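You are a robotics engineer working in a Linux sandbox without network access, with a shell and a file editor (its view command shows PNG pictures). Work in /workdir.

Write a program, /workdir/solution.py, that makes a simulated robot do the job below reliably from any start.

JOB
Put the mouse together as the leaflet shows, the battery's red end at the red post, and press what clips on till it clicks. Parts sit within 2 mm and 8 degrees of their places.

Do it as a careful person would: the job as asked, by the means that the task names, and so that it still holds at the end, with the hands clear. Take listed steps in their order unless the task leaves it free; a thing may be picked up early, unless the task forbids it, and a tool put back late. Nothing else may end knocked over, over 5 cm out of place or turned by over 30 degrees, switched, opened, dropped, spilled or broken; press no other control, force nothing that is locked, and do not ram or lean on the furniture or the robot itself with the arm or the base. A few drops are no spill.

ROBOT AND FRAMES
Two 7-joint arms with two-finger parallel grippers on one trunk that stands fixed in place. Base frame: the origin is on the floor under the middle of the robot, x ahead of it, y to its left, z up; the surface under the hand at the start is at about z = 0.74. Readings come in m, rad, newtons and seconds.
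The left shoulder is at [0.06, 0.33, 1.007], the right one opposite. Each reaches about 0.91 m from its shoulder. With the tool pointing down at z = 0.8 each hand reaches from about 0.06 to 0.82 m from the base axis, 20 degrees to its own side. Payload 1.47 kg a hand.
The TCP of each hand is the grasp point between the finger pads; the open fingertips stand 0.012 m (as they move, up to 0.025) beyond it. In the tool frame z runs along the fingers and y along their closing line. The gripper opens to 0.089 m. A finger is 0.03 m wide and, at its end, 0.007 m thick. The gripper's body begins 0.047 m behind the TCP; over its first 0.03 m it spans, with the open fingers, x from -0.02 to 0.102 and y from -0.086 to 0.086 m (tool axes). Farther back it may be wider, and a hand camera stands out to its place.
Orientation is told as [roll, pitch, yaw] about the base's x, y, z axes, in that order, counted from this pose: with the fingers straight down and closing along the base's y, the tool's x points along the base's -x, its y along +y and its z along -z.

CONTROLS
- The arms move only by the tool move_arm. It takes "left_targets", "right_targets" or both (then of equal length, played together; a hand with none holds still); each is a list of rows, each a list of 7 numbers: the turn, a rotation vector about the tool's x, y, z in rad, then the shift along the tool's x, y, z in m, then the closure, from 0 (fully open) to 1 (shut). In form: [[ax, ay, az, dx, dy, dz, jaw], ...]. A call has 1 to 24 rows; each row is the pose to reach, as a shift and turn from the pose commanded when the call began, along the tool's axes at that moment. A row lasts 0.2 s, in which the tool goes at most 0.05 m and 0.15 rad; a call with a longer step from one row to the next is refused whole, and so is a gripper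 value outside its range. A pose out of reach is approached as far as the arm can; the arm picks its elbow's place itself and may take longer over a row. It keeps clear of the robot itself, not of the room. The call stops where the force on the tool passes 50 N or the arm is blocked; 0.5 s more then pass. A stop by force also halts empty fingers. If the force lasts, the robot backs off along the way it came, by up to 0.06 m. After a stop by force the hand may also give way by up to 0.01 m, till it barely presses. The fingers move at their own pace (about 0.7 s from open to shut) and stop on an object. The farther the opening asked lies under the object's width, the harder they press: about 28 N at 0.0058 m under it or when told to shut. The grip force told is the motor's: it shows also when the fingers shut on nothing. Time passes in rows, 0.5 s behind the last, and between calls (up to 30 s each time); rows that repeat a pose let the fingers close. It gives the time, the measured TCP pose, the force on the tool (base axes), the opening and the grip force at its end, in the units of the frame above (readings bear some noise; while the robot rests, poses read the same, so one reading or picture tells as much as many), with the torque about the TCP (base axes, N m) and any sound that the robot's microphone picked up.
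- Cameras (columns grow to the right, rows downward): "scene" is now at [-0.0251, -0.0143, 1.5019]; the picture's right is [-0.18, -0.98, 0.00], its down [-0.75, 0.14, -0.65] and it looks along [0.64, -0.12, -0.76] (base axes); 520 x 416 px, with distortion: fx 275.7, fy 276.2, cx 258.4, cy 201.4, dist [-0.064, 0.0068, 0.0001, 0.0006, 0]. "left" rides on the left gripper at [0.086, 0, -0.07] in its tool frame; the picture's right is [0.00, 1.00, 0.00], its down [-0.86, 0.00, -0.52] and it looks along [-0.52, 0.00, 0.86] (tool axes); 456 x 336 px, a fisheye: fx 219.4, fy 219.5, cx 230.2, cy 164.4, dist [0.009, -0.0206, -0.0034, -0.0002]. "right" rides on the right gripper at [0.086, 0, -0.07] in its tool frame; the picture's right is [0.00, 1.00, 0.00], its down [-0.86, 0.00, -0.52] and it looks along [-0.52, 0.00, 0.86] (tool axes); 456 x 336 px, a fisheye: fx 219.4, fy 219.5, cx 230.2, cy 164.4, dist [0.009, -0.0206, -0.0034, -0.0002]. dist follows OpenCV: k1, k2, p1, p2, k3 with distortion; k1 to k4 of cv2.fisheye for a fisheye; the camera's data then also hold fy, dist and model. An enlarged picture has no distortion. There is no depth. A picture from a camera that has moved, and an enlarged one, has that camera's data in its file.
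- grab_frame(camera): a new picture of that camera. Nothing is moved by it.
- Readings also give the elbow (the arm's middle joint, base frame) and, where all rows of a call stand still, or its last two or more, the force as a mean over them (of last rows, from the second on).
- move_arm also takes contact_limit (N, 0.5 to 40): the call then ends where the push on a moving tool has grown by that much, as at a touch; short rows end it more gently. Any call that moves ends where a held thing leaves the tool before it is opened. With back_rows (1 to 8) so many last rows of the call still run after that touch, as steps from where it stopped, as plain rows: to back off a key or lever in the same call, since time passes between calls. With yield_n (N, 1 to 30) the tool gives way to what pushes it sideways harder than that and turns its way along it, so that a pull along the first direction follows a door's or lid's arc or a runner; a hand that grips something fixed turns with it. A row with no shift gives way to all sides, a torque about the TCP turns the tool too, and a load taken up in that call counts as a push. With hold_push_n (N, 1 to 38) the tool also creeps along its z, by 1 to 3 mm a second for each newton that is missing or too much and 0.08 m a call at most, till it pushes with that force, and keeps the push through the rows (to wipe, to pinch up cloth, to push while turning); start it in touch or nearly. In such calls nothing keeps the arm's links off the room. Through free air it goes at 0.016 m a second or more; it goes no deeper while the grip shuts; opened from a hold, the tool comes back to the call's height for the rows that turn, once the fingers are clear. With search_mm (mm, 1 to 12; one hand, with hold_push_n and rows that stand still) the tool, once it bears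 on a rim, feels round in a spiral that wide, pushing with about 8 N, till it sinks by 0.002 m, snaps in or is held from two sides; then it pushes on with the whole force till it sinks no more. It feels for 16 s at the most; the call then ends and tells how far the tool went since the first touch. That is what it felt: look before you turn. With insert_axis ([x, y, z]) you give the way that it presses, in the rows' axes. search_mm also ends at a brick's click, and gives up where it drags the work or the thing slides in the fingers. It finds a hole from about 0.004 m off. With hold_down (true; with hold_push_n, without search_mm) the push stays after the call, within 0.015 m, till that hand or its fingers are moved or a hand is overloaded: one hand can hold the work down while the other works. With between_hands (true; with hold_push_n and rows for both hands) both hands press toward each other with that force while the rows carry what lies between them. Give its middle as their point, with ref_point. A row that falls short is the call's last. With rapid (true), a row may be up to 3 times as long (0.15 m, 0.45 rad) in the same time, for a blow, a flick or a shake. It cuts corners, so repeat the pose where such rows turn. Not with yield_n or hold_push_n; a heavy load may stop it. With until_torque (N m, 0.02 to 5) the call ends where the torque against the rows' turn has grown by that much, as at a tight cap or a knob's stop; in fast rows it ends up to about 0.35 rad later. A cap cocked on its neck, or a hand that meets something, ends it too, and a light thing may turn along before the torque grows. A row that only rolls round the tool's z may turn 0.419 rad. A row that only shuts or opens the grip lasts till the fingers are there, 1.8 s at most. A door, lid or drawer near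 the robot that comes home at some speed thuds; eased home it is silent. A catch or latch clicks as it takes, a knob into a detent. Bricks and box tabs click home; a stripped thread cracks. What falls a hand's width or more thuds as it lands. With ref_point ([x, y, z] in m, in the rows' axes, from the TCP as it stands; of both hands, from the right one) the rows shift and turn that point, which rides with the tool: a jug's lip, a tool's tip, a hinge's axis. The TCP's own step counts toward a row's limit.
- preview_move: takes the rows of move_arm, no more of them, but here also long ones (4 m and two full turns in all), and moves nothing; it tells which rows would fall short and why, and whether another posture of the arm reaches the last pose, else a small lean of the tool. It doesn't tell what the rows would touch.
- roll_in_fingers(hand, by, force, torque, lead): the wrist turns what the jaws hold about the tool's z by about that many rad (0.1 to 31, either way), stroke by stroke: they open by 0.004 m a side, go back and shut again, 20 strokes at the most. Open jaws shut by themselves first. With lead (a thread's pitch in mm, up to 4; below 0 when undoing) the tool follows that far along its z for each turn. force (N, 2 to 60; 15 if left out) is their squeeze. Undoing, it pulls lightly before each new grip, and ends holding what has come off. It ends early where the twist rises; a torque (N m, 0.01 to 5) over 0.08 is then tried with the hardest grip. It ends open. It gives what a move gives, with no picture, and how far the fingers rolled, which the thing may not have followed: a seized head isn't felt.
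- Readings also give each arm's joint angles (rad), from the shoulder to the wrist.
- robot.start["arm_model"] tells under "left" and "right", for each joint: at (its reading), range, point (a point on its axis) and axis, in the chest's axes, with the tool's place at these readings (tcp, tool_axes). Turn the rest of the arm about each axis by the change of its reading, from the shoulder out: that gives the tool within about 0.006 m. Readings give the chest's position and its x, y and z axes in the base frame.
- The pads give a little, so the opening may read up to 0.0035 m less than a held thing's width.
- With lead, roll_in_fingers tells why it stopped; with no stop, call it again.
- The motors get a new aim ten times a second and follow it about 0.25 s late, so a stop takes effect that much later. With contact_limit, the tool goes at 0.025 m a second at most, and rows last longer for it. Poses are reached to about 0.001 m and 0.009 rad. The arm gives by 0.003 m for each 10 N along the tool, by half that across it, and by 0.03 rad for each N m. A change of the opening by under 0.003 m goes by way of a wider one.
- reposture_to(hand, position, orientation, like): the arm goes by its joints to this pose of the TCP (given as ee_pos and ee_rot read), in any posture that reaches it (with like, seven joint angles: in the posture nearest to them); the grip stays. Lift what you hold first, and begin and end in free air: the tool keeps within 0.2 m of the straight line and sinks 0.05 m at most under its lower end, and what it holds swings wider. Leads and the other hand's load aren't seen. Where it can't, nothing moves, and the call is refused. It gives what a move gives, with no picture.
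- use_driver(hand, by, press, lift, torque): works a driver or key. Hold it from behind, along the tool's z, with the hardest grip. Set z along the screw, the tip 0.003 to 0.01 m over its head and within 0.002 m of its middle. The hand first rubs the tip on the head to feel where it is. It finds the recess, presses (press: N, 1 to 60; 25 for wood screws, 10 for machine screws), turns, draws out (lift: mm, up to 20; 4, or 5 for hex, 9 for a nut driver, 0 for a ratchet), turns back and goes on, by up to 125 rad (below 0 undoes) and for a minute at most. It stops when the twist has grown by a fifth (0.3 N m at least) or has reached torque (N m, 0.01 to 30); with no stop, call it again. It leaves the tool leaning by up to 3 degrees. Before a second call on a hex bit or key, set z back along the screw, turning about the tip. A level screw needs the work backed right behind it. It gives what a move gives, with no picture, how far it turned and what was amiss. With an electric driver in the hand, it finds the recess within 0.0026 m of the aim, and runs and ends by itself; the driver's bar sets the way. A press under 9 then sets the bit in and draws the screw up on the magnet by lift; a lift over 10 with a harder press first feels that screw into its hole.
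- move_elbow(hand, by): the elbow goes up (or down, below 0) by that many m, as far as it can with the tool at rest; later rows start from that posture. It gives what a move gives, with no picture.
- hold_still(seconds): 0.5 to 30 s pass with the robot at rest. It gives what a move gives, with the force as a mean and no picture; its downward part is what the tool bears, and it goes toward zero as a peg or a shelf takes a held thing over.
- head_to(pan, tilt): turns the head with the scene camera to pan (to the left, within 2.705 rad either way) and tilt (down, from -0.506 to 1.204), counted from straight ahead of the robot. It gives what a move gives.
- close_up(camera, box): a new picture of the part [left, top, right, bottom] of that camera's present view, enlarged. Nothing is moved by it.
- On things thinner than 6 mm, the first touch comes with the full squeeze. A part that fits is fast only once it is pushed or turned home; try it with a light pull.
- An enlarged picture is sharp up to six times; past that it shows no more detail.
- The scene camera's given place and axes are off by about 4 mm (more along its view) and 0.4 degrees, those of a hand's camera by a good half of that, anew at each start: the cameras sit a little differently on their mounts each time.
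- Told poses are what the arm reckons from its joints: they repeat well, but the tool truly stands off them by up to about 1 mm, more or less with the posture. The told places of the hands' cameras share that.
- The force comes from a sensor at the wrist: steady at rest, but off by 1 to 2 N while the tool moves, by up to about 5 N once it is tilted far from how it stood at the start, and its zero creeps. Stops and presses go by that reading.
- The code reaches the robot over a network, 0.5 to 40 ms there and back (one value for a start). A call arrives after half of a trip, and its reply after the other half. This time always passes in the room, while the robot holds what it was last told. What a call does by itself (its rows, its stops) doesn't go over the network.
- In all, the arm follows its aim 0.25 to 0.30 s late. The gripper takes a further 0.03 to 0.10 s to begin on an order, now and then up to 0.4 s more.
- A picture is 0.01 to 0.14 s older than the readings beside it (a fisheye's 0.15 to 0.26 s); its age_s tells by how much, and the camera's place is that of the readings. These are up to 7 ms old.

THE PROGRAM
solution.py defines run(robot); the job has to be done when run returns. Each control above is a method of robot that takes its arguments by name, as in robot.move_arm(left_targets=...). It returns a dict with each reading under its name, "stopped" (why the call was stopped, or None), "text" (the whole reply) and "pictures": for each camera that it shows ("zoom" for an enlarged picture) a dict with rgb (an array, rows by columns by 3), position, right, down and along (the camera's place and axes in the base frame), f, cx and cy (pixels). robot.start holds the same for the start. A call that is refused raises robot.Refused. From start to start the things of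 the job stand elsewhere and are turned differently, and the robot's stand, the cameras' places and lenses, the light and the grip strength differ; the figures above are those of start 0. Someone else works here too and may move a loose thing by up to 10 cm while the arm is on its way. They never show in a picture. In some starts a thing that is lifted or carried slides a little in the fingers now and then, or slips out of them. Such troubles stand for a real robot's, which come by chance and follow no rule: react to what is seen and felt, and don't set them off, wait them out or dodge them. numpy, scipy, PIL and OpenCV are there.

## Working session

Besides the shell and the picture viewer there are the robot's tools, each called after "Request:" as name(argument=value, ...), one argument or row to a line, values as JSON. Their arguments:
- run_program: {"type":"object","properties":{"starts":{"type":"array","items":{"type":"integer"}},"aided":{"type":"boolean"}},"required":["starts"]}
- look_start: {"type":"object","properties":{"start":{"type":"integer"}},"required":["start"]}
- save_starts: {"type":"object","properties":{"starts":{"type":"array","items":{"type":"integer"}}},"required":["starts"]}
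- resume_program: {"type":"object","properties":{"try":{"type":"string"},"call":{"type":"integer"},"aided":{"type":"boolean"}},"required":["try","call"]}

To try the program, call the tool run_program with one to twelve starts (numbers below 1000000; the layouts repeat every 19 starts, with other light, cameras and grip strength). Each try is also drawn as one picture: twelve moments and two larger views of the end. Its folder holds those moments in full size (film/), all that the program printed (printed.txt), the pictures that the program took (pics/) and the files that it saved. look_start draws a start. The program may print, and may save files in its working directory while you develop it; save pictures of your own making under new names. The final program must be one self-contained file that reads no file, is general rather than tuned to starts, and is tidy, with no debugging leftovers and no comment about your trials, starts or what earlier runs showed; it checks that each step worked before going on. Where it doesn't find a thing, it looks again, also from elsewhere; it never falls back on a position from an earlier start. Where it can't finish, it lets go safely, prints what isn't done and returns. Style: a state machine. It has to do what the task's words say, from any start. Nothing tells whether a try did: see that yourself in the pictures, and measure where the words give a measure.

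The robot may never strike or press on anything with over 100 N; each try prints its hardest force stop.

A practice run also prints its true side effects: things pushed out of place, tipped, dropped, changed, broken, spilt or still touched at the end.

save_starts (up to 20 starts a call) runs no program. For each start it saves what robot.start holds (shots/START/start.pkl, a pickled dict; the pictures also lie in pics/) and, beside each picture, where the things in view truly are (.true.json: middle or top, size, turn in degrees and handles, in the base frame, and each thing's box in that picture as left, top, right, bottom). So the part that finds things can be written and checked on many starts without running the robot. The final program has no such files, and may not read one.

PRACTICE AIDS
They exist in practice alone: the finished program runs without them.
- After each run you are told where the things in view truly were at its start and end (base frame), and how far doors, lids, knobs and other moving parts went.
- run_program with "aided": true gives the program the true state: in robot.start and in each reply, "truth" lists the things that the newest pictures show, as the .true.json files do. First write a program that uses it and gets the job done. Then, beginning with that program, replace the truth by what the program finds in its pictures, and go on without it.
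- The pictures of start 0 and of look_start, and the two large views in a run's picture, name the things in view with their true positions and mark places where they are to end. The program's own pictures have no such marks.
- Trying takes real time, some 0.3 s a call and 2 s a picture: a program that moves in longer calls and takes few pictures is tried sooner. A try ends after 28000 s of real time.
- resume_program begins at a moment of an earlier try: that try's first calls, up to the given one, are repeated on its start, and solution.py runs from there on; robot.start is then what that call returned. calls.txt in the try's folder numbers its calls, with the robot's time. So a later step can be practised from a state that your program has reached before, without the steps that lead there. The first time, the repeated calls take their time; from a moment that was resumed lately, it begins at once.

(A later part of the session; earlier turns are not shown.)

View /workdir/runs/048_start156/film.png

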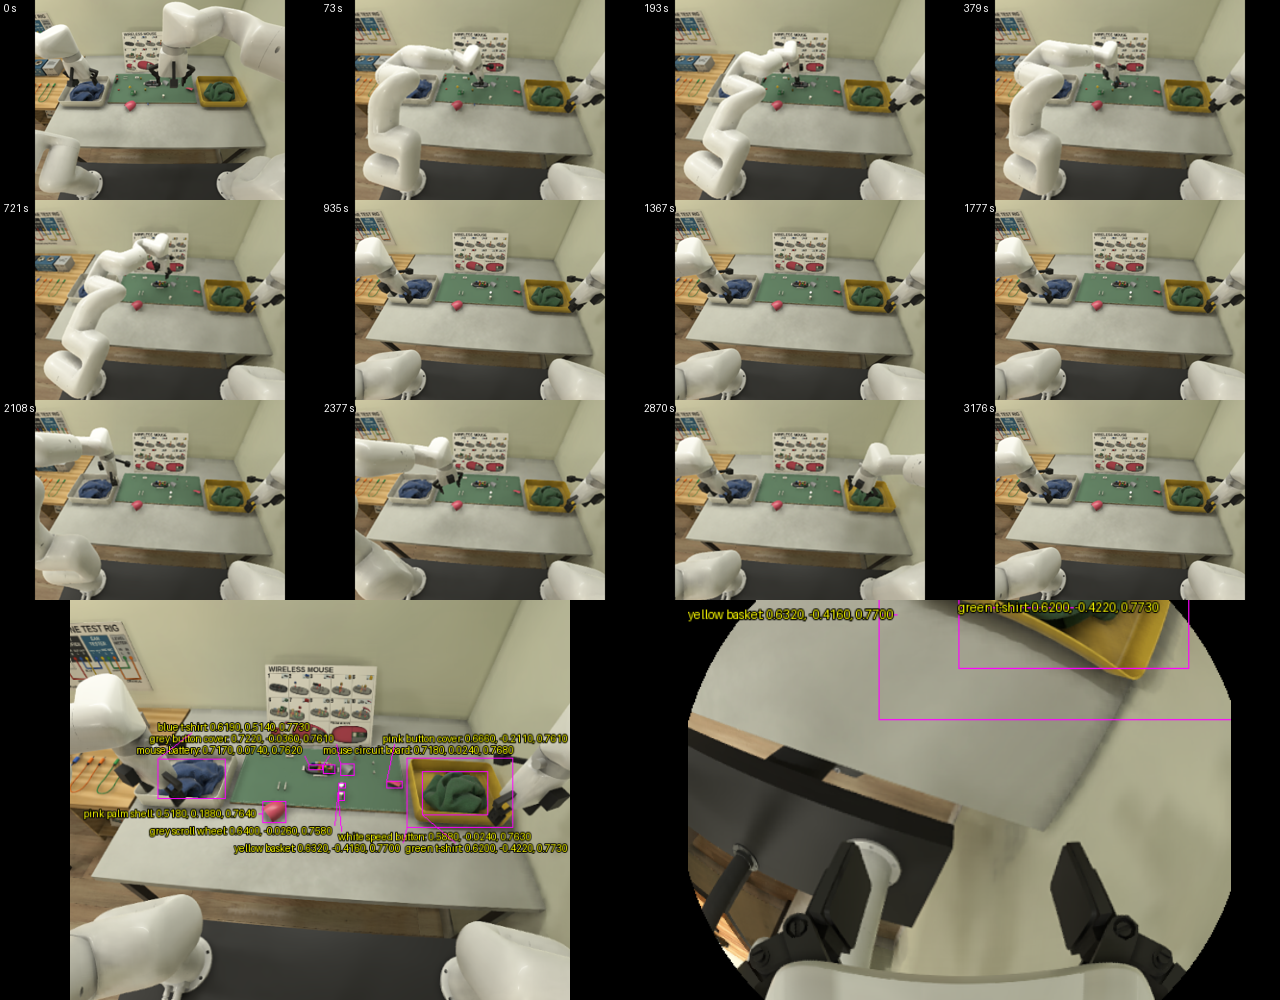

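```bash
cd /workdir && ls runs/048_start156 && ls runs/048_start156/pics | grep png | wc -l && ls runs/048_start156/pics | grep png | tr '\n' ' ' | cut -c1-3000; cat dev/seq.py dev/plain.py dev/t22.py; cat src/b_models.py
```

```text
calls.txt
film
film.png
pics
printed.txt
solution.py
334
000_left.png 000_right.png 000_scene.png 028_zoom.png 031_scene.png 032_zoom.png 033_zoom.png 034_zoom.png 035_zoom.png 036_zoom.png 037_zoom.png 042_zoom.png 052_zoom.png 067_zoom.png 072_zoom.png 075_zoom.png 079_zoom.png 091_zoom.png 099_zoom.png 1002_zoom.png 1012_zoom.png 1017_zoom.png 1027_zoom.png 1032_zoom.png 1036_zoom.png 1044_zoom.png 1052_zoom.png 1063_zoom.png 1074_zoom.png 107_zoom.png 1081_zoom.png 1086_zoom.png 1093_zoom.png 1100_scene.png 1101_zoom.png 1102_zoom.png 1103_zoom.png 1104_zoom.png 1105_zoom.png 1106_zoom.png 1107_zoom.png 1108_zoom.png 1116_zoom.png 1130_zoom.png 1136_zoom.png 113_zoom.png 1143_zoom.png 1152_zoom.png 1158_scene.png 1159_zoom.png 1160_zoom.png 1161_zoom.png 1162_zoom.png 1163_zoom.png 1164_zoom.png 1165_zoom.png 1166_zoom.png 1171_zoom.png 1179_zoom.png 117_zoom.png 1189_zoom.png 1194_zoom.png 1205_zoom.png 120_zoom.png 1210_zoom.png 1220_zoom.png 1225_zoom.png 1229_zoom.png 1237_zoom.png 1245_zoom.png 1253_zoom.png 1263_zoom.png 1270_zoom.png 1275_zoom.png 1282_zoom.png 1289_scene.png 1290_zoom.png 1291_zoom.png 1292_zoom.png 1293_zoom.png 1294_zoom.png 1295_zoom.png 1296_zoom.png 1297_zoom.png 129_zoom.png 1301_zoom.png 1307_zoom.png 1314_zoom.png 1323_zoom.png 1330_scene.png 1331_zoom.png 1332_zoom.png 1333_zoom.png 1334_zoom.png 1335_zoom.png 1336_zoom.png 1337_zoom.png 1338_zoom.png 1344_zoom.png 1354_zoom.png 1362_zoom.png 136_zoom.png 1371_zoom.png 1386_zoom.png 1391_zoom.png 1403_zoom.png 1408_zoom.png 1417_zoom.png 141_zoom.png 1422_zoom.png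 1426_zoom.png 1434_zoom.png 1443_zoom.png 1454_zoom.png 1463_zoom.png 1470_zoom.png 1474_zoom.png 1481_zoom.png 1490_zoom.png 1498_scene.png 1499_zoom.png 1500_zoom.png 1501_zoom.png 1502_zoom.png 1503_zoom.png 1504_zoom.png 1505_zoom.png 1506_zoom.png 1510_zoom.png 1515_zoom.png 1520_zoom.png 1524_zoom.png 1533_zoom.png 153_zoom.png 1542_zoom.png 154_zoom.png 1550_scene.png 1551_zoom.png 1552_zoom.png 1553_zoom.png 1554_zoom.png 1555_zoom.png 1556_zoom.png 1557_zoom.png 1558_zoom.png 1563_zoom.png 1572_zoom.png 1576_zoom.png 1580_zoom.png 1591_zoom.png 1597_zoom.png 1607_zoom.png 1612_zoom.png 1622_zoom.png 1627_zoom.png 1631_zoom.png 1639_zoom.png 1647_zoom.png 164_zoom.png 1655_zoom.png 165_zoom.png 1664_zoom.png 1671_zoom.png 1676_zoom.png 1684_zoom.png 1691_scene.png 1692_zoom.png 1693_zoom.png 1694_zoom.png 1695_zoom.png 1696_zoom.png 1697_zoom.png 1698_zoom.png 1699_zoom.png 1707_zoom.png 1722_zoom.png 1726_zoom.png 1733_zoom.png 1741_zoom.png 174_zoom.png 1754_zoom.png 175_zoom.png 179_zoom.png 186_zoom.png 190_zoom.png 197_zoom.png 203_zoom.png 215_zoom.png 227_zoom.png 238_zoom.png 242_zoom.png 251_zoom.png 252_zoom.png 263_zoom.png 264_zoom.png 270_zoom.png 271_zoom.png 287_zoom.png 288_zoom.png 294_zoom.png 295_zoom.png 298_zoom.png 306_zoom.png 313_zoom.png 323_zoom.png 324_zoom.png 333_zoom.png 334_zoom.png 341_zoom.png 342_zoom.png 345_zoom.png 357_zoom.png 363_zoom.png 375_zoom.png 376_zoom.png 385_zoom.png 386_zoom.png 393_zoom.png 394_zo
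# seq.py RUN t0 t1 cols size : mosaic of the pictures a plain run took between two robot times (hand cameras only)
import sys,glob,json,cv2,numpy as np,os
run,t0,t1,cols,size=sys.argv[1],*map(float,sys.argv[2:4]),*map(int,sys.argv[4:6]); d=f'/workdir/runs/{run}'
T={int(l.split()[0]):float(l.split()[1]) for l in open(d+'/calls.txt')}
ims=[]
for f in sorted(glob.glob(d+'/pics/*_zoom.png'),key=lambda f:int(os.path.basename(f).split('_')[0])):
    n=int(os.path.basename(f).split('_')[0])
    if not t0<=T.get(n,-1)<=t1: continue
    j=json.load(open(f[:-3]+'json'))
    if j['position'][2]>1.3: continue
    im=cv2.resize(cv2.imread(f),(size,size),interpolation=cv2.INTER_AREA); cv2.putText(im,'%d %.0fs'%(n,T[n]),(2,12),0,.4,(0,255,255),1); ims.append(im)
print(len(ims))
while len(ims)%cols: ims.append(ims[0]*0)
cv2.imwrite('/workdir/pics/m.png',np.vstack([np.hstack(ims[i:i+cols]) for i in range(0,len(ims),cols)]))
# helpers: rebuild world and calibrated views from the pictures of a plain (unwrapped) run
exec(open('/workdir/dev/lib.py').read())
import json,os
class Plain:
    def __init__(s,run):
        s.d=f'/workdir/runs/{run}/pics'; s.P={}
        for f in glob.glob(s.d+'/*_zoom.json'): s.P[int(os.path.basename(f).split('_')[0])]=json.load(open(f))
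        N=sorted(s.P); scene=[n for n in N if s.P[n]['position'][2]>1.3]; hand=[n for n in N if s.P[n]['position'][2]<1.3]
        first=[n for n in scene if n<hand[0]][1:]
        v=mosaic([s.pic(n) for n in first]); st=board_in(v); s.world=World(st,leaflet_in(v,st)); s.changes=[]; s.scene=scene; s.hand=hand
        for k in (0,6):
            views=[s.view(n,None) for n in hand[k:k+4]]
            base,ch=fit_mount([(v,BASE.mesh,None) for v in views],s.world.base.pose,s.world.screens(s.world.base))
            if not k: level=frame(rot(turn_between(base[:3,2],EZ))@base[:3,:3],base[:3,3]); s.fix=level@inverse(st); s.world.correct(s.fix)
            s.changes.append((ch,s.world.base.pose[:3,3]-base[:3,3]))
    def pic(s,n):
        f=glob.glob(f'{s.d}/*{n}_zoom.png'); f=[x for x in f if int(os.path.basename(x).split('_')[0])==n][0]
        return dict(s.P[n],rgb=cv2.imread(f)[...,::-1].copy())
    def view(s,n,arm=0):
        p=s.pic(n); pose=told(p)
        if arm is not None: pose=moved(pose@s.changes[arm][0],s.changes[arm][1])
        return View(balanced(p['rgb']),p['f'],(p['cx'],p['cy']),pose)
    def overview(s,after):
        ns=[n for n in s.scene if n>=after]; ns=[n for i,n in enumerate(ns) if n-ns[0]==i]
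        v=mosaic([s.pic(n) for n in ns]); v.pose=s.fix@v.pose; return v
    def seated(s,count):
        steps=leaflet_steps(); s.world.parts=[x.part for x in steps]
        for x in steps[:count]: x.part.pose=x.place(s.world); x.part.seated=True
        return steps
exec(open('/workdir/dev/plain.py').read())
def trial(p,part,ns,arm):
    w=p.world; views=[p.view(n,arm) for n in ns]
    # the point the views were aimed at
    A=sum(np.eye(3)-np.outer(r,r) for r in (unit(v.on_level(v.size/2,0)-v.eye) for v in views)); b=sum((np.eye(3)-np.outer(r,r))@v.eye for v,r in ((v,unit(v.on_level(v.size/2,0)-v.eye)) for v in views))
    mid=np.linalg.solve(A,b); part.pose=frame(np.eye(3),mid-part.kind.mesh.centre); part.absent=[]
    class E:
        def tour(s,*a): return iter(views)
    class Pi:
        def nearest_arm(s,*a): pass
    sc=Scout.__new__(Scout); sc.world,sc.eyes,sc.pilot=w,E(),Pi(); best={}
    search=World.search
    def s2(self,part,views,*a):
        g=search(self,part,views,*a); best[len(views)]=[round(float(x.score),1) for x in g[:3]]; return g
    World.search=s2; t=time.time(); ok=sc.locate(part); World.search=search
    q=inverse(w.station)@part.pose
    print(ns,'arm',arm,'OK ' if ok else 'not',best,apply(inverse(w.station),mid),q[:3,3],Rotation.from_matrix(q[:3,:3]).as_euler('xyz')/DEG,'%.0fs'%(time.time()-t),flush=True)
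    return label(cv2.resize(draw(views[1],[(part.kind.mesh,part.pose)] if ok else []),(260,260)),str(ns[0]))
cases={'042_start101':[((710,716,723),0),((741,750,755),0),((774,785,789,796),0),((843,852,863),0),((1021,1027),0)],
       '042_start110':[((735,745,756),1),((850,859,868),1),((781,787,795),0)]}
run=sys.argv[1]; p=Plain(run); steps=p.seated(7); ims=[]
for ns,arm in cases[run]: ims.append(trial(p,steps[7].part,ns,arm))
show(ims,5,f'/workdir/pics/m{run[-3:]}.png')


# ---------------------------------------------------------------- the parts

# A paint is a range of log(red / green), log(blue / green) and log(brightness against the mat).
PAINTS = {
    'pink': ((0.50, 0.95), (0.03, 0.35), (-1.0, 0.8)),
    'red': ((0.80, 1.60), (-0.45, 0.00), (-0.8, 0.8)),
    'blue': ((-0.90, -0.25), (0.40, 1.00), (-0.9, 0.7)),
    'yellow': ((0.12, 0.35), (-1.90, -1.00), (-0.6, 0.8)),
    'brass': ((-0.08, 0.35), (-1.40, -0.50), (-0.8, 0.8)),
    'green': ((-0.90, -0.48), (-0.60, -0.32), (-0.7, 0.3)),
    'grey': ((-0.05, 0.04), (-0.01, 0.07), (-0.7, 0.3)),
    'white': ((-0.06, 0.05), (-0.18, 0.01), (-0.35, 0.8)),
    'black': ((-0.12, 0.10), (-0.16, 0.12), (-3.0, -0.9)),
}
UPRIGHT = [(0, 0, -1)]
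ON_EDGE = turn(EX, 90 * DEG)

# A way to set a part down: the side that is down when it is let go and when it has come to rest, and the cost.  So that
# a finger can reach below the part, it may be set at the rim of the mat, with one of its ledges outward, a margin inside.
Laying = collections.namedtuple('Laying', 'down rest cost ledges margin', defaults=(0., (), 1.5))
STANDING = Laying(-EZ, -EZ, ledges=(EX, EY))
# A way to hold a part: the line along which the fingers close, the points that each can bear on, and the cost.
Pinch = collections.namedtuple('Pinch', 'axis faces cost', defaults=(0.,))


def standing_up(*sides):
    """Layings for a part that stands up by itself when it is let go with one of these sides down."""
    return [STANDING] + [Laying(unit(side), -EZ, 1.5) for side in sides]


class Kind:
    """A sort of thing: its shape and paints, where fingers can pinch it and which sides it rests on.

    The squeeze is how far under its width the fingers are told to shut; a tapering part springs out of a hard grip.
    """

    def __init__(self, name, surfaces, loops=(), bulk=(), paints=(), pinches=(), downs=UPRIGHT, axis=EZ, folds=1,
                 flip=None, marks=(), layings=(STANDING,), spacing=1., squeeze=6.5):
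        self.name, self.surfaces, self.mesh, self.pinches = name, surfaces, Mesh(surfaces, loops), pinches
        self.paints, self.marks, self.layings, self.squeeze = paints, marks, layings, squeeze
        self.cloud = Mesh([*surfaces, *bulk]).cloud(spacing)
        self.sparse = self.cloud[np.unique(np.round(self.cloud * 5 / self.mesh.radius), axis=0, return_index=True)[1]]
        self.sparse = np.vstack([self.sparse, self.mesh.hull])
        self.walls = ConvexHull(self.sparse).equations
        self.downs, self.axis, self.round = unit(downs), axis, folds > 2
        self.symmetries = [turn(axis, 2 * np.pi * k / folds) for k in range(folds)]
        if flip is not None:
            self.symmetries += [pose @ turn(flip, np.pi) for pose in self.symmetries]

    def folds_about(self, down):
        """How often the thing looks the same in a full turn about the vertical while this side is down."""
        return sum(np.linalg.norm(same[:3, :3] @ down - down) < 0.01 for same in self.symmetries)

    def side_down(self, pose):
        """Of the sides that the thing can rest on, the one that is most nearly down in a pose."""
        return min((same[:3, :3] @ down for same in self.symmetries for down in self.downs), key=lambda down: pose[2, :3] @ down)

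    def nearest(self, pose, to):
        """The pose that looks the same as this one and is turned least from the other."""
        if self.round:
            pose = min((pose @ same for same in self.symmetries), key=lambda p: angle_of(inverse(to) @ p))
            return frame(rot(turn_between(to[:3, :3] @ self.axis, pose[:3, :3] @ self.axis)) @ to[:3, :3], pose[:3, 3])
        return min((pose @ same for same in self.symmetries), key=lambda p: angle_of(inverse(to) @ p))

    def levelled(self, pose):
        """The pose of a round part, rolled so that its first pinch is level."""
        axis = pose[:3, :3] @ self.axis
        if not self.round or abs(axis[2]) > 0.99:
            return pose
        across, level = pose[:3, :3] @ next(way.axis for way in self.pinches if way.axis @ self.axis == 0), np.cross(axis, EZ)
        return pose @ turn(self.axis, np.arctan2(np.cross(across, level) @ axis, across @ level))

    def apart(self, pose, other):
        """Distance between the middles and angle between the attitudes of two poses."""
        pose = self.nearest(pose, other)
        middles = apply(pose, self.mesh.centre), apply(other, self.mesh.centre)
        return np.linalg.norm(middles[0] - middles[1]), angle_of(inverse(other) @ pose)

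    def alike(self, pose, other):
        distance, angle = self.apart(pose, other)
        return distance < 0.3 * self.mesh.radius and angle < 20 * DEG

    def depth(self, points):
        """How deep points, given in the thing's frame, lie inside its hull."""
        return -(points @ self.walls[:, :3].T + self.walls[:, 3]).max(1)


def pinch(axis, x, y, z):
    """The two faces of a box across an axis, as points; a single number stands for plus and minus that."""
    spans = [span if np.ndim(span) else (-span, span) for span in (x, y, z)]
    lines = [np.linspace(low, high, 1 + int(min(np.ceil(high - low), 12))) for low, high in spans]
    return Pinch(axis, [np.array(list(itertools.product(*[[spans[k][end]] if axis[k] else lines[k] for k in range(3)])))
                        for end in (0, 1)])


def turned(profile, paints=0, x=0., y=0., count=24, pose=None):
    return loft([ring(circle(radius, x, y, count), z) for radius, z in profile], paints, pose=pose)


def rounded(half_x, half_y, corner, profile):
    return loft([ring(oblong(half_x - inset, half_y - inset, corner=corner - inset / 2), z) for inset, z in profile])


def arc(a, b, power, start, end, count):
    angles = np.linspace(start, end, count)
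    rays = np.c_[np.cos(angles), np.sin(angles)]
    return rays * [a, b] * (np.abs(rays) ** power).sum(1, keepdims=True) ** (-1 / power)


def pocket(shape):
    return loft([ring(shape(grown), z) for grown, z in ((1.3, 3.5), (1.3, 9), (1, 9), (0.73, 9), (0, 8.27), (0, 4))],
                [UNSEEN, UNSEEN, 0, 0, 0], caps=(UNSEEN, 0))


def fork(x, y, paint=0):
    prong = np.array([[5, 11.5], [5, 16.3], [3.16, 16.3], [1.83, 14.2], [1.83, 11.5]])
    return [block(x - 5, x + 5, y - 1.53, y + 1.53, 0, 11.5, paint)] + [
        prism(prong * [side, 1] + [x, 0], -y - 1.53, -y + 1.53, paint, ON_EDGE) for side in (1, -1)]


def make_base():
    """The base with the blocks that keep it in its place, and its mesh without them."""
    plate, sole = (arc(a, b, 2.78, 0, 2 * np.pi, 65)[:-1] for a, b in ((56.2, 25.2), (59.9, 29)))
    nose = np.array([[51, 17], [51, 19.3], [55, 17], [58, 12.8], [60, 4], [57, 4]])
    surfaces = [block(4.1, 6.6, -4, 4, 9, 15.9), block(-49.25, -47.2, -4, 4, 9, 14.35),
                prism(nose, -7.2, 7.2, UNSEEN, ON_EDGE), prism(sole, 0, 3.4, UNSEEN),
                pocket(lambda e: oblong(25.6 + e, 7.4 + e, -21.5)), pocket(lambda e: oblong(6.26 + e, 8.26 + e, 17)),
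                pocket(lambda e: oblong(6.26 + e, 2.5 + e, -29, 14))]
    blocks, loops = [], [ring(plate, 9)]
    for side in (1, -1):
        blocks += [block(-25, 25, side * 29.56, side * 37.4, 0, 3.35), block(side * 60.6, side * 68.43, -11, 11, 0, 3.35)]
        surfaces += [turned([(2.2, 9), (2.2, 17.95), (1.2, 19.1)], 0, 14.5, side * 15, 16),
                     pocket(lambda e: circle(6.26 + e, -5, side * 17))]
    bulk = [prism(plate, 4, 9), prism(sole, 0, 4), prism(nose, -7.2, 7.2, pose=ON_EDGE)]
    return Kind('base', surfaces + blocks, loops, bulk), Mesh(surfaces, loops)


def make_circuit_board():
    surfaces = [prism(np.array([[-21, -21], [7, -21], [21, -14], [21, 14], [7, 21], [-21, 21]]), 0, 1.55)]
    loops = [ring(oblong(4, 5.45, -12.1), 1.55)]
    for side in (1, -1):
        surfaces += fork(10, side * 5.3, 1) + [loft([
            ring(oblong(6.63 + grown, 3.12 + grown, 3.95, side * 13.03), z)
            for grown, z in ((1.55, 1.55), (1.55, 4.6), (0.82, 4.6), (0, 3.78), (0, 1.56))], 1)]
        loops.append(ring(circle(2.5, -14.6, side * 15, 24), 1.55))
    return Kind('circuit board', surfaces, loops, paints=['green'], downs=UPRIGHT + [(-0.5, 0, 1)],
                layings=standing_up((-1.3, 0, -1), (1.3, 0, -1)),
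                pinches=[pinch(EY, (5, 15), 6.83, (2, 13)), pinch(EY, (-21, 7), 21, (0, 1.55))])


def make_cover(colour, side):
    share = np.linspace(0, 1, 13)
    stations = 8.55 + 49.4 * np.sin(share * 0.45 * np.pi) / np.sin(0.45 * np.pi)
    sizes = CubicSpline(np.linspace(0, 1, 5), [(29, 31.8), (28.06, 27.2), (25.07, 21.53), (19.63, 15.78), (12.76, 9.4)])
    rings = []
    for x, size in zip(stations, sizes(share)):
        walls = [arc(a, b, 2.62, 0, np.arctan2((1 - (7.65 / a) ** 2.62) ** (1 / 2.62), 7.65 / a), 10)
                 for a, b in (size, size - 1.88)]
        rings.append(np.c_[np.full(20, x), np.vstack([walls[0], walls[1][::-1]])] * [1, side, 1])
    tube = turned([(2.35, 7.2), (2.35, 6.7), (3.62, 6.7), (3.62, 25)], 1, 14.5, side * 15, 16)
    rear, nose = rings[0][:10], rings[-1]
    aslant = [Pinch(rot(EZ * -side * yaw * DEG) @ EX, [rear[side * rear[:, 1] > least], nose[side * nose[:, 1] < most]])
              for yaw, least, most in ((4, 25, 13), (18, 27.5, 9.5), (21, 27.5, 9.5))]
    by_corners = Pinch(rot(EY * 29 * DEG) @ EX, [rear[side * rear[:, 1] < 12.5], nose[nose[:, 2] < 2.5]], 8.)
    by_feet = Pinch(unit((0, side * 21.35, -31.5)), [rear[:1], rear[-1:]])
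    by_tube = pinch(EX, (10.9, 18.1), (side * 15, side * 15), (6.7, 20))
    on_side, on_tube, on_back = unit(np.array([(-0.07, -0.986, -0.154), (-0.141, -0.428, -0.893), (0.23, 0.77, 0.6)]) * [1, side, 1])
    toppling = [Laying(np.array([0, side * np.cos(roll * DEG), np.sin(roll * DEG)]), rest, cost)
                for roll, rest, cost in ((150, on_side, 3), (143, on_side, 6), (-74, on_tube, 3), (-68, on_tube, 6))]
    return Kind(f'{colour} cover', [loft(rings, [[0] * 10 + [1] * 9 + [0]]), tube], paints=[colour, 'black'],
                pinches=[Pinch(EX, [rings[0], nose]), *aslant, by_corners, by_feet, by_tube], downs=[on_side, on_tube, on_back],
                layings=[Laying(on_side, on_side), Laying(on_tube, on_tube, 0., [-EX], -1.8), *toppling], squeeze=2.6)


def make_palm_shell():
    rings = []
    for x in 8.4 - 68.26 * np.sin(np.linspace(0, np.pi / 2, 14)):
        u = x / 60
        a = 29.08 * (1 - abs(u) ** 2.71) ** (1 / 2.71)
        b = (32.86 - 6.31 * u - 0.57 * u * u) * (1 - abs(u) ** 2.16) ** (1 / 2.16)
        walls = arc(a, b, 2.62, 0, np.pi, 21), arc(max(a - 1.9, 1), max(b - 1.9, 0.5), 2.62, np.pi, 0, 21)
        rings.append(np.c_[np.full(42, x), np.vstack(walls)])
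    return Kind('palm shell', [loft(rings, [[0] * 21 + [1] * 20 + [0]])], paints=['pink', 'black'],
                pinches=[pinch(EY, (-18, 8), 29, (0, 8))], downs=UPRIGHT + [(-0.1, 0, 1), EX],
                layings=standing_up((1, 0, -1), (-2.5, 0, -1)))


ALL_SIDES = UPRIGHT + [EX, EY, EZ]
BASE, BARE_BASE = make_base()
RECEIVER = Kind('receiver', [block(-6, 6, -2.1, 2.1, 0, 9.9, 1),
                             rounded(7, 3.05, 1.1, [(0.8, 9.9), (0, 10.7), (0, 16.2), (0.8, 17)])],
                paints=['blue'], downs=UPRIGHT + [(1, 0, -0.09), (0, 1, -0.09), EZ], folds=2,
                pinches=[pinch(EY, 6, 3.05, (10.7, 16.2)), pinch(EX, 7, 2, (10.7, 16.2)), pinch(EZ, 6, 2.1, (0, 17))])
BATTERY = Kind('battery', [turned([(6.95, -24.75), (6.95, 12.2), (6.95, 23.3), (2.5, 23.3), (2.5, 24.75)], [0, 1, 2, 2],
                                  pose=turn(EY, 90 * DEG))],
               paints=['black', 'red'], axis=EX, folds=12, pinches=[pinch(EY, (-24, 23), 6.95, 0), pinch(EX, 24.75, 1.5, 1.5)])
WEIGHT = Kind('weight', [turned([(5.3, -8.5), (6, -7.8), (6, 7.8), (5.3, 8.5)])], paints=['brass'],
              downs=UPRIGHT + [EY], folds=12, flip=EX, pinches=[pinch(EX, 6, 0, 7.8), pinch(EZ, 3.5, 3.5, 8.5)])
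LENS = Kind('lens', [block(-6, 6, -8, 8, 0, 4.1), block(-3.4, 3.4, -4.95, 4.95, 4.1, 13.4)], paints=['yellow'],
            downs=UPRIGHT + [(1, 0, 0.28), (0, 1, 0.33), EZ], folds=2, layings=standing_up((0.6, 0, -1), (0, 0.6, -1)),
            pinches=[pinch(EY, 3.4, 4.95, (4.1, 13.4)), pinch(EX, 3.4, 4.95, (4.1, 13.4)),
                     pinch(EY, 6, 8, (0, 4.1)), pinch(EX, 6, 8, (0, 4.1)), pinch(EZ, 3.4, 4.95, (0, 13.4))])
CIRCUIT_BOARD = make_circuit_board()
SWITCH = Kind('microswitch', [block(-6.35, 6.35, -2.85, 2.85, 0, 9), block(-1.3, 1.3, -0.7, 0.7, 9, 9.5)],
              paints=['red'], marks=[((0, 0, 9.3), (0, 0, 1), 'white')], downs=ALL_SIDES, folds=2,
              pinches=[pinch(axis, 6.35, 2.85, (0, 9)) for axis in (EX, EY, EZ)])
WHEEL = Kind('scroll wheel', [turned([(9.4, -3.3), (9.8, -2.9), (10, -2.35), (10, 2.35), (9.8, 2.9), (9.4, 3.3)], count=36, pose=ON_EDGE),
                              turned([(1.5, -6.9), (1.5, 6.9)], 1, count=12, pose=ON_EDGE)],
             [apply(ON_EDGE, ring(circle(7.9), z)) for z in (3.3, -3.3)],
             paints=['grey'], downs=UPRIGHT + [(0, 1, -0.45)], axis=EY, folds=12, flip=EZ,
             pinches=[Pinch(EY, [apply(ON_EDGE, ring(circle(9.3), z)) for z in (3.3, -3.3)]), pinch(EX, 10, 2.7, 0)])
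BUTTON = Kind('speed button', [rounded(6.55, 7.25, 2.1, [(0, 0), (0, 7.2), (0.4, 7.6), (0, 8), (0, 23.05), (1.05, 24.1)])],
              [ring(oblong(4.4, 5.9), 0)], paints=['white'], downs=ALL_SIDES, folds=2,
              pinches=[pinch(EY, 4.5, 7.25, (0, 23)), pinch(EX, 6.55, 5.2, (0, 23)), pinch(EZ, 5, 6, (0, 24.1))])
PINK_COVER, GREY_COVER, PALM_SHELL = make_cover('pink', 1), make_cover('grey', -1), make_palm_shell()

# The project board carries the base in its middle, with the nose along x, and a few stands.
MAT = (-300, 300, -175, 115)
MAT_HEIGHT, BASKET_HEIGHT, SHIRT_HEIGHT = 11., 49., 82.
BASKETS = [(-616, -319, -206, 36), (319, 616, -206, 36)]
TABLE_END = 660.
LEAFLET_WIDTH, LEAFLET_LENGTH, LEAFLET_SLOPE = 422., 302., 62 * DEG
PROJECT_BOARD = Kind('project board', [block(*MAT, -MAT_HEIGHT, 0)], spacing=100)
LEAFLET = Mesh([block(-LEAFLET_WIDTH / 2, LEAFLET_WIDTH / 2, 0, LEAFLET_LENGTH, -5, 0)])
LEAFLET_LEAN = shift(z=2.4 - MAT_HEIGHT) @ turn(EX, LEAFLET_SLOPE)
STAND_PIN, RAIL, BAR, HOLDER, WHEEL_STAND = (Kind('stand', surfaces, paints=['white']) for surfaces in (
    [turned([(3.9, 0), (3.9, 6.6), (2.1, 6.6), (2.1, 11.9), (1.1, 13)], count=16)], [block(-2, 2, -17, 17, 0, 8)],
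    [block(-14, 14, -1.3, 1.3, 0, 3)], [block(-14.8, 14.8, -9, 9, 0, 6)], fork(0, 5.3) + fork(0, -5.3)))
STANDS = [(STAND_PIN, shift(194.6, 45)), (STAND_PIN, shift(194.6, -5)), (RAIL, shift(-142, -95)), (RAIL, shift(-118, -95)),
          (BAR, shift(-212, 74.7)), (BAR, shift(-212, 57.3)), (HOLDER, shift(-125, 66.2)), (WHEEL_STAND, shift(125, 65))]
ON_STANDS = {CIRCUIT_BOARD: shift(-130, -95, 8), WHEEL: shift(125, 65, 13)}
STATION = Mesh([block(*MAT, -MAT_HEIGHT, 0)] + [(apply(pose, points), triangles, paint) for kind, pose in [(BASE, shift())] + STANDS
                                               for points, triangles, paint in kind.surfaces])
```

```bash
cd /workdir && python dev/seq.py 048_start156 780 1500 7 200; cat src/e_world.py
```

```text
47


# ---------------------------------------------------------------- the table and what lies on it

TABLE = 740.
ROAM = 150.  # how far from the mat a part is looked for


class Thing:
    """A part or a fixture; the pose of a part is None while it is not known where it is."""

    def __init__(self, kind, pose=None):
        self.kind, self.pose = kind, pose
        self.seated, self.absent = False, []  # whether it is part of the mouse, and where it was looked for in vain

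    @property
    def middle(self):
        return apply(self.pose, self.kind.mesh.centre)


def inside(points, box, grown=0.):
    x, y = points[..., 0], points[..., 1]
    return (x > box[0] - grown) & (x < box[1] + grown) & (y > box[2] - grown) & (y < box[3] + grown)


class World:
    """What is known of the table.  The station is the frame of the mouse, with its origin on the mat."""

    def __init__(self, station, leaflet):
        self.station, self.leaflet = station, leaflet
        self.base, self.board = Thing(BASE, station), Thing(PROJECT_BOARD, station)
        self.fixtures = [self.base] + [Thing(kind, station @ pose) for kind, pose in STANDS]
        self.parts = []
        baskets = [block(*box, -MAT_HEIGHT, BASKET_HEIGHT) for box in BASKETS]
        shirts = [block(*np.add(box, (25, -25, 25, -25)), BASKET_HEIGHT, SHIRT_HEIGHT) for box in BASKETS]
        self.furniture = Mesh(baskets + shirts)
        self.furniture_cloud = np.vstack([self.furniture.cloud(6), PROJECT_BOARD.cloud,
                                          apply(leaflet @ LEAFLET_LEAN, LEAFLET.cloud(5))])

    def things(self, but=None):
        return [thing for thing in self.fixtures + self.parts if thing is not but and thing.pose is not None]

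    def screens(self, but=None):
        furniture = [(PROJECT_BOARD.mesh, self.board.pose), (self.furniture, self.station), (LEAFLET, self.leaflet_pose)]
        return furniture + [(thing.kind.mesh, thing.pose) for thing in self.things(but)]

    @property
    def leaflet_pose(self):
        return self.station @ self.leaflet @ LEAFLET_LEAN

    def obstacles(self, about, but=None, fine=0., far=400.):
        """Points on the things and the furniture round a place; within the fine distance they lie close together."""
        clouds = [apply(self.station, self.furniture_cloud)]
        for thing in self.things(but):
            clouds.append(apply(thing.pose, thing.kind.sparse))
            if np.linalg.norm(thing.middle - about) < fine + thing.kind.mesh.radius:
                points = apply(thing.pose, thing.kind.cloud)
                clouds.append(points[np.linalg.norm(points - about, axis=1) < fine])
        points = np.vstack(clouds)
        return points[np.linalg.norm(points - about, axis=1) < far]

    def room(self, pose, boxes, points):
        """How far some boxes, given in the frame of a pose, stay from the points and from the furniture under them."""
        corners = apply(pose, corners_of(boxes))
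        least = (corners[:, 2] - self.ground(corners)).min()
        local = apply(inverse(pose), points[points[:, 2] > corners[:, 2].min() - least])
        local = local[((local > boxes[:, 0].min(0) - least) & (local < boxes[:, 1].max(0) + least)).all(1)]
        for low, high in boxes:
            least = min(least, np.linalg.norm(np.maximum(np.maximum(low - local, local - high), 0), axis=1).min(initial=least))
        return least

    def correct(self, change):
        self.station = change @ self.station
        for thing in [self.board, *self.things()]:
            thing.pose = change @ thing.pose

    @property
    def mouse(self):
        return [self.base] + [part for part in self.parts if part.seated]

    @property
    def fixed(self):
        return self.fixtures + [part for part in self.parts if part.seated]

    def neighbours(self, part, within):
        """The loose parts that come so near to a part, the nearest first."""
        tree = cKDTree(apply(part.pose, part.kind.sparse))
        gaps = {other: tree.query(apply(other.pose, other.kind.sparse))[0].min()
                for other in self.parts if other is not part and other.pose is not None and not other.seated}
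        return sorted((other for other in gaps if gaps[other] < within), key=gaps.get)

    def floor(self, points, grown=0.):
        """The height of the mat or the table under the points."""
        return self.station[2, 3] - MAT_HEIGHT * ~inside(apply(inverse(self.station), points), MAT, grown)

    def ground(self, points):
        """The height of the furniture under the points: mat, table, baskets, leaflet and the wall beside them."""
        local = apply(inverse(self.station), points)
        height = -MAT_HEIGHT * ~inside(local, MAT)
        for basket in BASKETS:
            height = np.where(inside(local, basket, -25), SHIRT_HEIGHT, np.where(inside(local, basket, -3), BASKET_HEIGHT, height))
        height = np.where(local[..., 0] > TABLE_END, 2000, height)
        local = apply(inverse(self.leaflet), local)
        slope = np.minimum(local[..., 1] * np.tan(LEAFLET_SLOPE), LEAFLET_LENGTH * np.sin(LEAFLET_SLOPE)) - MAT_HEIGHT + 3
        behind = inside(local, (-LEAFLET_WIDTH / 2, LEAFLET_WIDTH / 2, 0, LEAFLET_LENGTH))
        return self.station[2, 3] + np.where(behind, slope, height)

    def gap_under(self, kind, pose, doubt=0.):
        """How far a part is above the floor, as little as the doubt about the mat's rim allows."""
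        points = apply(pose, kind.sparse)
        return np.clip(0, *((points[:, 2] - self.floor(points, grown)).min() for grown in (doubt, -doubt)))

    def relief(self, points, things):
        """The height of the floor under the points, or of those of some things that they are over."""
        def cells(points):
            return tuple(np.moveaxis(np.clip((points - centre)[..., :2] / 2 + 45, 0, 89).astype(int), -1, 0))

        centre, heights = points.reshape(-1, 3).mean(0), np.zeros((90, 90))
        for thing in things:
            if np.linalg.norm(thing.middle - centre) < thing.kind.mesh.radius + 70:
                cloud = apply(thing.pose, thing.kind.cloud)
                np.maximum.at(heights, cells(cloud), cloud[:, 2])
        return np.maximum(heights[cells(points)], self.floor(points))

    def laid(self, kind, views, pixel, attitude):
        """The poses in which a part, seen at a pixel of the first view, rests on the table, the mat, a stand or the mouse.

        It may also be wedged in between: at the height at which the other views show most of its paint.
        """
        height = self.station[2, 3] - ((kind.mesh.hull - kind.mesh.centre) @ attitude[2]).min()
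        origins = np.array([views[0].on_level(pixel, height + level) for level in np.arange(-MAT_HEIGHT, 37)])
        points = origins[:, None] + (kind.sparse - kind.mesh.centre) @ attitude.T
        gaps = np.array([(points[..., 2] - under).min(1) for under in (self.floor(points), self.relief(points, self.fixed))])
        chosen, wedged = (np.abs(gaps) < np.abs(gaps).min(1, keepdims=True) + 0.1).any(0), (gaps[0] > 2) & (gaps[1] < -2)
        if wedged.any() and len(views) > 1:
            painted = sum(sampled(view.paint(name), view.pixels(points)).mean(1) for view in views[1:] for name in kind.paints)
            best = np.argmax(painted * (gaps[0] > -1) * (gaps[1] < 1))
            chosen[best] |= wedged[best]
        return [frame(attitude, origin - attitude @ kind.mesh.centre) for origin in origins[chosen]]

    def clashes(self, part, pose):
        """Whether a part at this pose would be well inside of the furniture or of another thing."""
        points = apply(pose, part.kind.sparse)
        near = [thing for thing in self.things(part)
                if np.linalg.norm(thing.middle - points.mean(0)) < thing.kind.mesh.radius + part.kind.mesh.radius]
        under = np.maximum(self.ground(points), self.relief(points, self.mouse if self.base in near else []))
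        return (under > points[:, 2] + 4).mean() > 0.2 or any(
            (thing.kind.depth(apply(inverse(thing.pose), points)) > -1).mean() > 0.5 for thing in near if thing not in self.mouse)

    def open_ground(self, view, part, under=()):
        """A mask of where a picture may show a part: on the mat, on the table round it or on some things of other colours."""
        pixels = np.mgrid[:view.size[0]:4, :view.size[1]:4].T + 1.5
        level = self.station[2, 3]
        free = inside(apply(inverse(self.station), view.on_level(pixels, level)), MAT, ROAM)
        for height in (0, BASKET_HEIGHT - 1):
            free &= self.ground(view.on_level(pixels, level + height)) < level + max(height, 25)
        mask = cv2.resize(free.astype('f4'), tuple(view.size), interpolation=cv2.INTER_NEAREST)
        for thing in self.things(part):
            alike = set(thing.kind.paints) & set(part.kind.paints) - {'black'}
            if (alike or thing not in under) and view.within(view.pixels(thing.middle), -200):
                outline = cv2.convexHull(view.pixels(apply(thing.pose, thing.kind.mesh.hull)).astype('i4'))
                cv2.polylines(cv2.fillPoly(mask, [outline], 0), [outline], True, 0, 3)
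        return mask

    def hush(self, view, part):
        """Marks in a view the edges of the mat and of a part's twin in the mouse, which could be taken for its own."""
        for thing in [self.board, *(other for other in self.mouse if other.kind is part.kind and other is not part)]:
            view.discount(thing.kind.mesh, thing.pose)

    def guesses(self, part, views, pixels, downs, keep=8):
        """Poses of a part that is seen near one of these pixels of the first view, the likeliest first."""
        kind, view, screens = part.kind, views[0], self.screens(part)
        turns = attitudes(kind, downs)
        found = sorted((entry for pixel in pixels for entry in match(
            kind, view, pixel, self.floor(view.on_level(pixel, self.station[2, 3])), turns)[:8 * keep]), key=lambda e: -e[0])
        poses = []
        for _, attitude, pixel in found:
            if len(poses) < keep:
                poses += [pose for pose in self.laid(kind, views, pixel, attitude)
                          if not any(kind.alike(pose, other) for other in poses) and not self.clashes(part, pose)]
        return ranked(self.refined(kind, pose, views, screens) for pose in poses)

    def search(self, part, views, pixels, enough, known=()):
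        """Guesses of a part's pose: first as it would rest on the flat and, if none is good enough, turned any way."""
        kind = part.kind
        twins = [thing.pose for thing in self.things(part) if thing.kind is kind]

        def own(guesses):
            return ranked(guess for guess in guesses if all(kind.apart(guess.pose, twin)[0] > 4 for twin in twins))

        guesses = own([*(self.refined(kind, pose, views, self.screens(part)) for pose in known),
                       *self.guesses(part, views, pixels, kind.downs)])
        if not guesses or guesses[0].score < enough:
            guesses = own(guesses + self.guesses(part, views, pixels, all_round(70), keep=16))
        return own(self.polished(part, views, guesses)) if guesses and (len(views) > 1 or guesses[0].score < 2.5) else guesses

    def rested(self, part, pose, views):
        """The pose, squared up if the part rests flat on one of its sides, and set on the floor if it is nearly there."""
        kind, screens = part.kind, self.screens(part)
        pose = fit(kind.mesh, kind.levelled(pose), views, (1, 1, 1, 0.05, 0.05, 0.05), (4, 3, 3), screens, kind.paints)
        tilt = turn_between(pose[:3, :3] @ kind.side_down(pose), -EZ)
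        if np.linalg.norm(tilt) * kind.mesh.radius < 0.7:
            pose = twisted(pose, tilt, apply(pose, kind.mesh.centre))
            pose = fit(kind.mesh, pose, views, (1, 1, 1, 1e-4, 1e-4, 0.05), (3, 3), screens, kind.paints)
        gap = self.gap_under(kind, pose, 1.)
        return moved(pose, -gap * EZ) if abs(gap) < 1.2 else pose

    def polished(self, part, views, guesses):
        """The guesses with those that come of nudging the best one or turning it by quarter turns."""
        kind, screens, view = part.kind, self.screens(part), views[0]
        for variants in (quarter_turns, nudges, quarter_turns, nudges):
            best, poses = guesses[0], []
            for pose in variants(kind, best.pose):
                if len(views) == 1:
                    middle = apply(pose, kind.mesh.centre)
                    pose = min(self.laid(kind, views, view.pixels(middle), pose[:3, :3]),
                               key=lambda laid: np.linalg.norm(laid[:3, 3] - pose[:3, 3]))
                poses.append(pose)
            guesses = ranked([*guesses, *(self.refined(kind, pose, views, screens) for pose in poses)])
            if variants is nudges and guesses[0].score < best.score + 0.2:
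                break
        return guesses

    @staticmethod
    def refined(kind, pose, views, screens):
        blur = kind.mesh.radius * views[0].scale(apply(pose, kind.mesh.centre)) / COARSE_RADIUS
        reaches = [int(max(3, k * blur)) for k in (4, 3, 2, 1, 0)]
        play = (3, 3, 0.5 if len(views) == 1 else 3, 0.1, 0.1, 0.3)
        return judge(kind, fit(kind.mesh, pose, views, play, reaches, screens, kind.paints), views, screens)


def ranked(guesses):
    return sorted(guesses, key=lambda guess: -guess.score)


def quarter_turns(kind, pose):
    """The other poses in which a part fills nearly the same box."""
    size, poses = np.ptp(kind.mesh.hull, axis=0), [pose]
    for matrix in Rotation.create_group('O').as_matrix():
        other = pose @ twisted(np.eye(4), rotvec(matrix), kind.mesh.centre)
        if np.abs(np.log(np.abs(matrix) @ size / size)).max() < 0.5 and not any(kind.alike(other, known) for known in poses):
            poses.append(other)
    return poses[1:]


def nudges(kind, pose):
    size, middle = np.ptp(kind.mesh.hull, axis=0), apply(pose, kind.mesh.centre)
    return [other for k, axis in enumerate(pose[:3, :3].T) for way in (1, -1)
            for other in (moved(pose, way * axis * (1 + size[k] / 6)), twisted(pose, way * axis * 0.3, middle))]


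def board_in(view):
    """The station as the outline of the green mat tells it, or None."""
    mask = cv2.morphologyEx(mat_pixels(view.rgb).astype('u1'), cv2.MORPH_OPEN, np.ones((3, 3)))
    contours = cv2.findContours(mask, cv2.RETR_EXTERNAL, cv2.CHAIN_APPROX_NONE)[0]
    for contour in sorted(contours, key=cv2.contourArea, reverse=True)[:3]:
        rim = view.on_level(contour[:, 0], TABLE + MAT_HEIGHT)
        middle, (length, width), angle = cv2.minAreaRect(rim[:, :2].astype('f4'))
        if length < width:
            length, width, angle = width, length, angle + 90
        if abs(length - MAT[1] + MAT[0]) < 40 and abs(width - MAT[3] + MAT[2]) < 40:
            stations = [shift(*middle, TABLE + MAT_HEIGHT) @ turn(EZ, (angle + way) * DEG) @ shift(y=-(MAT[2] + MAT[3]) / 2)
                        for way in (0, 180)]
            dark = [sampled(view.paint('black'), view.pixels(apply(station, BASE.sparse))[None]).mean() for station in stations]
            filled = cv2.fillPoly(np.zeros_like(view.rgb), [cv2.convexHull(contour)], (99, 99, 99))
            station = fit(Mesh([block(*MAT, -0.5, 0)]), stations[np.argmax(dark)], [View(filled, view.focal, view.centre, view.pose)],
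                          play=(20, 20, 20, 0.01, 0.01, 0.05), reaches=(16, 10, 5), wobble=0.01)
            return fit(STATION, station, [view], play=(5, 5, 5, 0.01, 0.01, 0.01), reaches=(4, 4, 3, 3), wobble=0.01)
    return None


def leaflet_in(view, station):
    """Where the foot of the leaflet stands, in the station's frame."""
    maps = view.edge_maps()
    places = np.array(list(itertools.product(np.arange(-220, 220, 2.), np.arange(MAT[3], 230, 1.5), [0])))
    best = -1, None
    for yaw in np.arange(-8, 8.1, 0.7) * DEG:
        pose = station @ shift(y=160) @ turn(EZ, yaw) @ LEAFLET_LEAN
        points, tangents, _ = LEAFLET.outline(apply(inverse(pose), view.eye), 30 / view.focal)
        points, tangents = points[points[:, 1] < 70], tangents[points[:, 1] < 70]
        normals = view.project(pose, points, tangents)[1]
        pixels = view.pixels(apply(pose, points) + (places[:, None] - [0, 160, 0]) @ station[:3, :3].T)
        x, y = np.clip(np.round(pixels).astype(int), 0, view.size - 1).transpose(2, 0, 1)
        scores = (maps[sixteenths(normals) % 8, y, x] * view.within(pixels)).sum(1)
        if scores.max() > best[0]:
            best = scores.max(), shift(*places[scores.argmax()]) @ turn(EZ, yaw)
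    return best[1]
```

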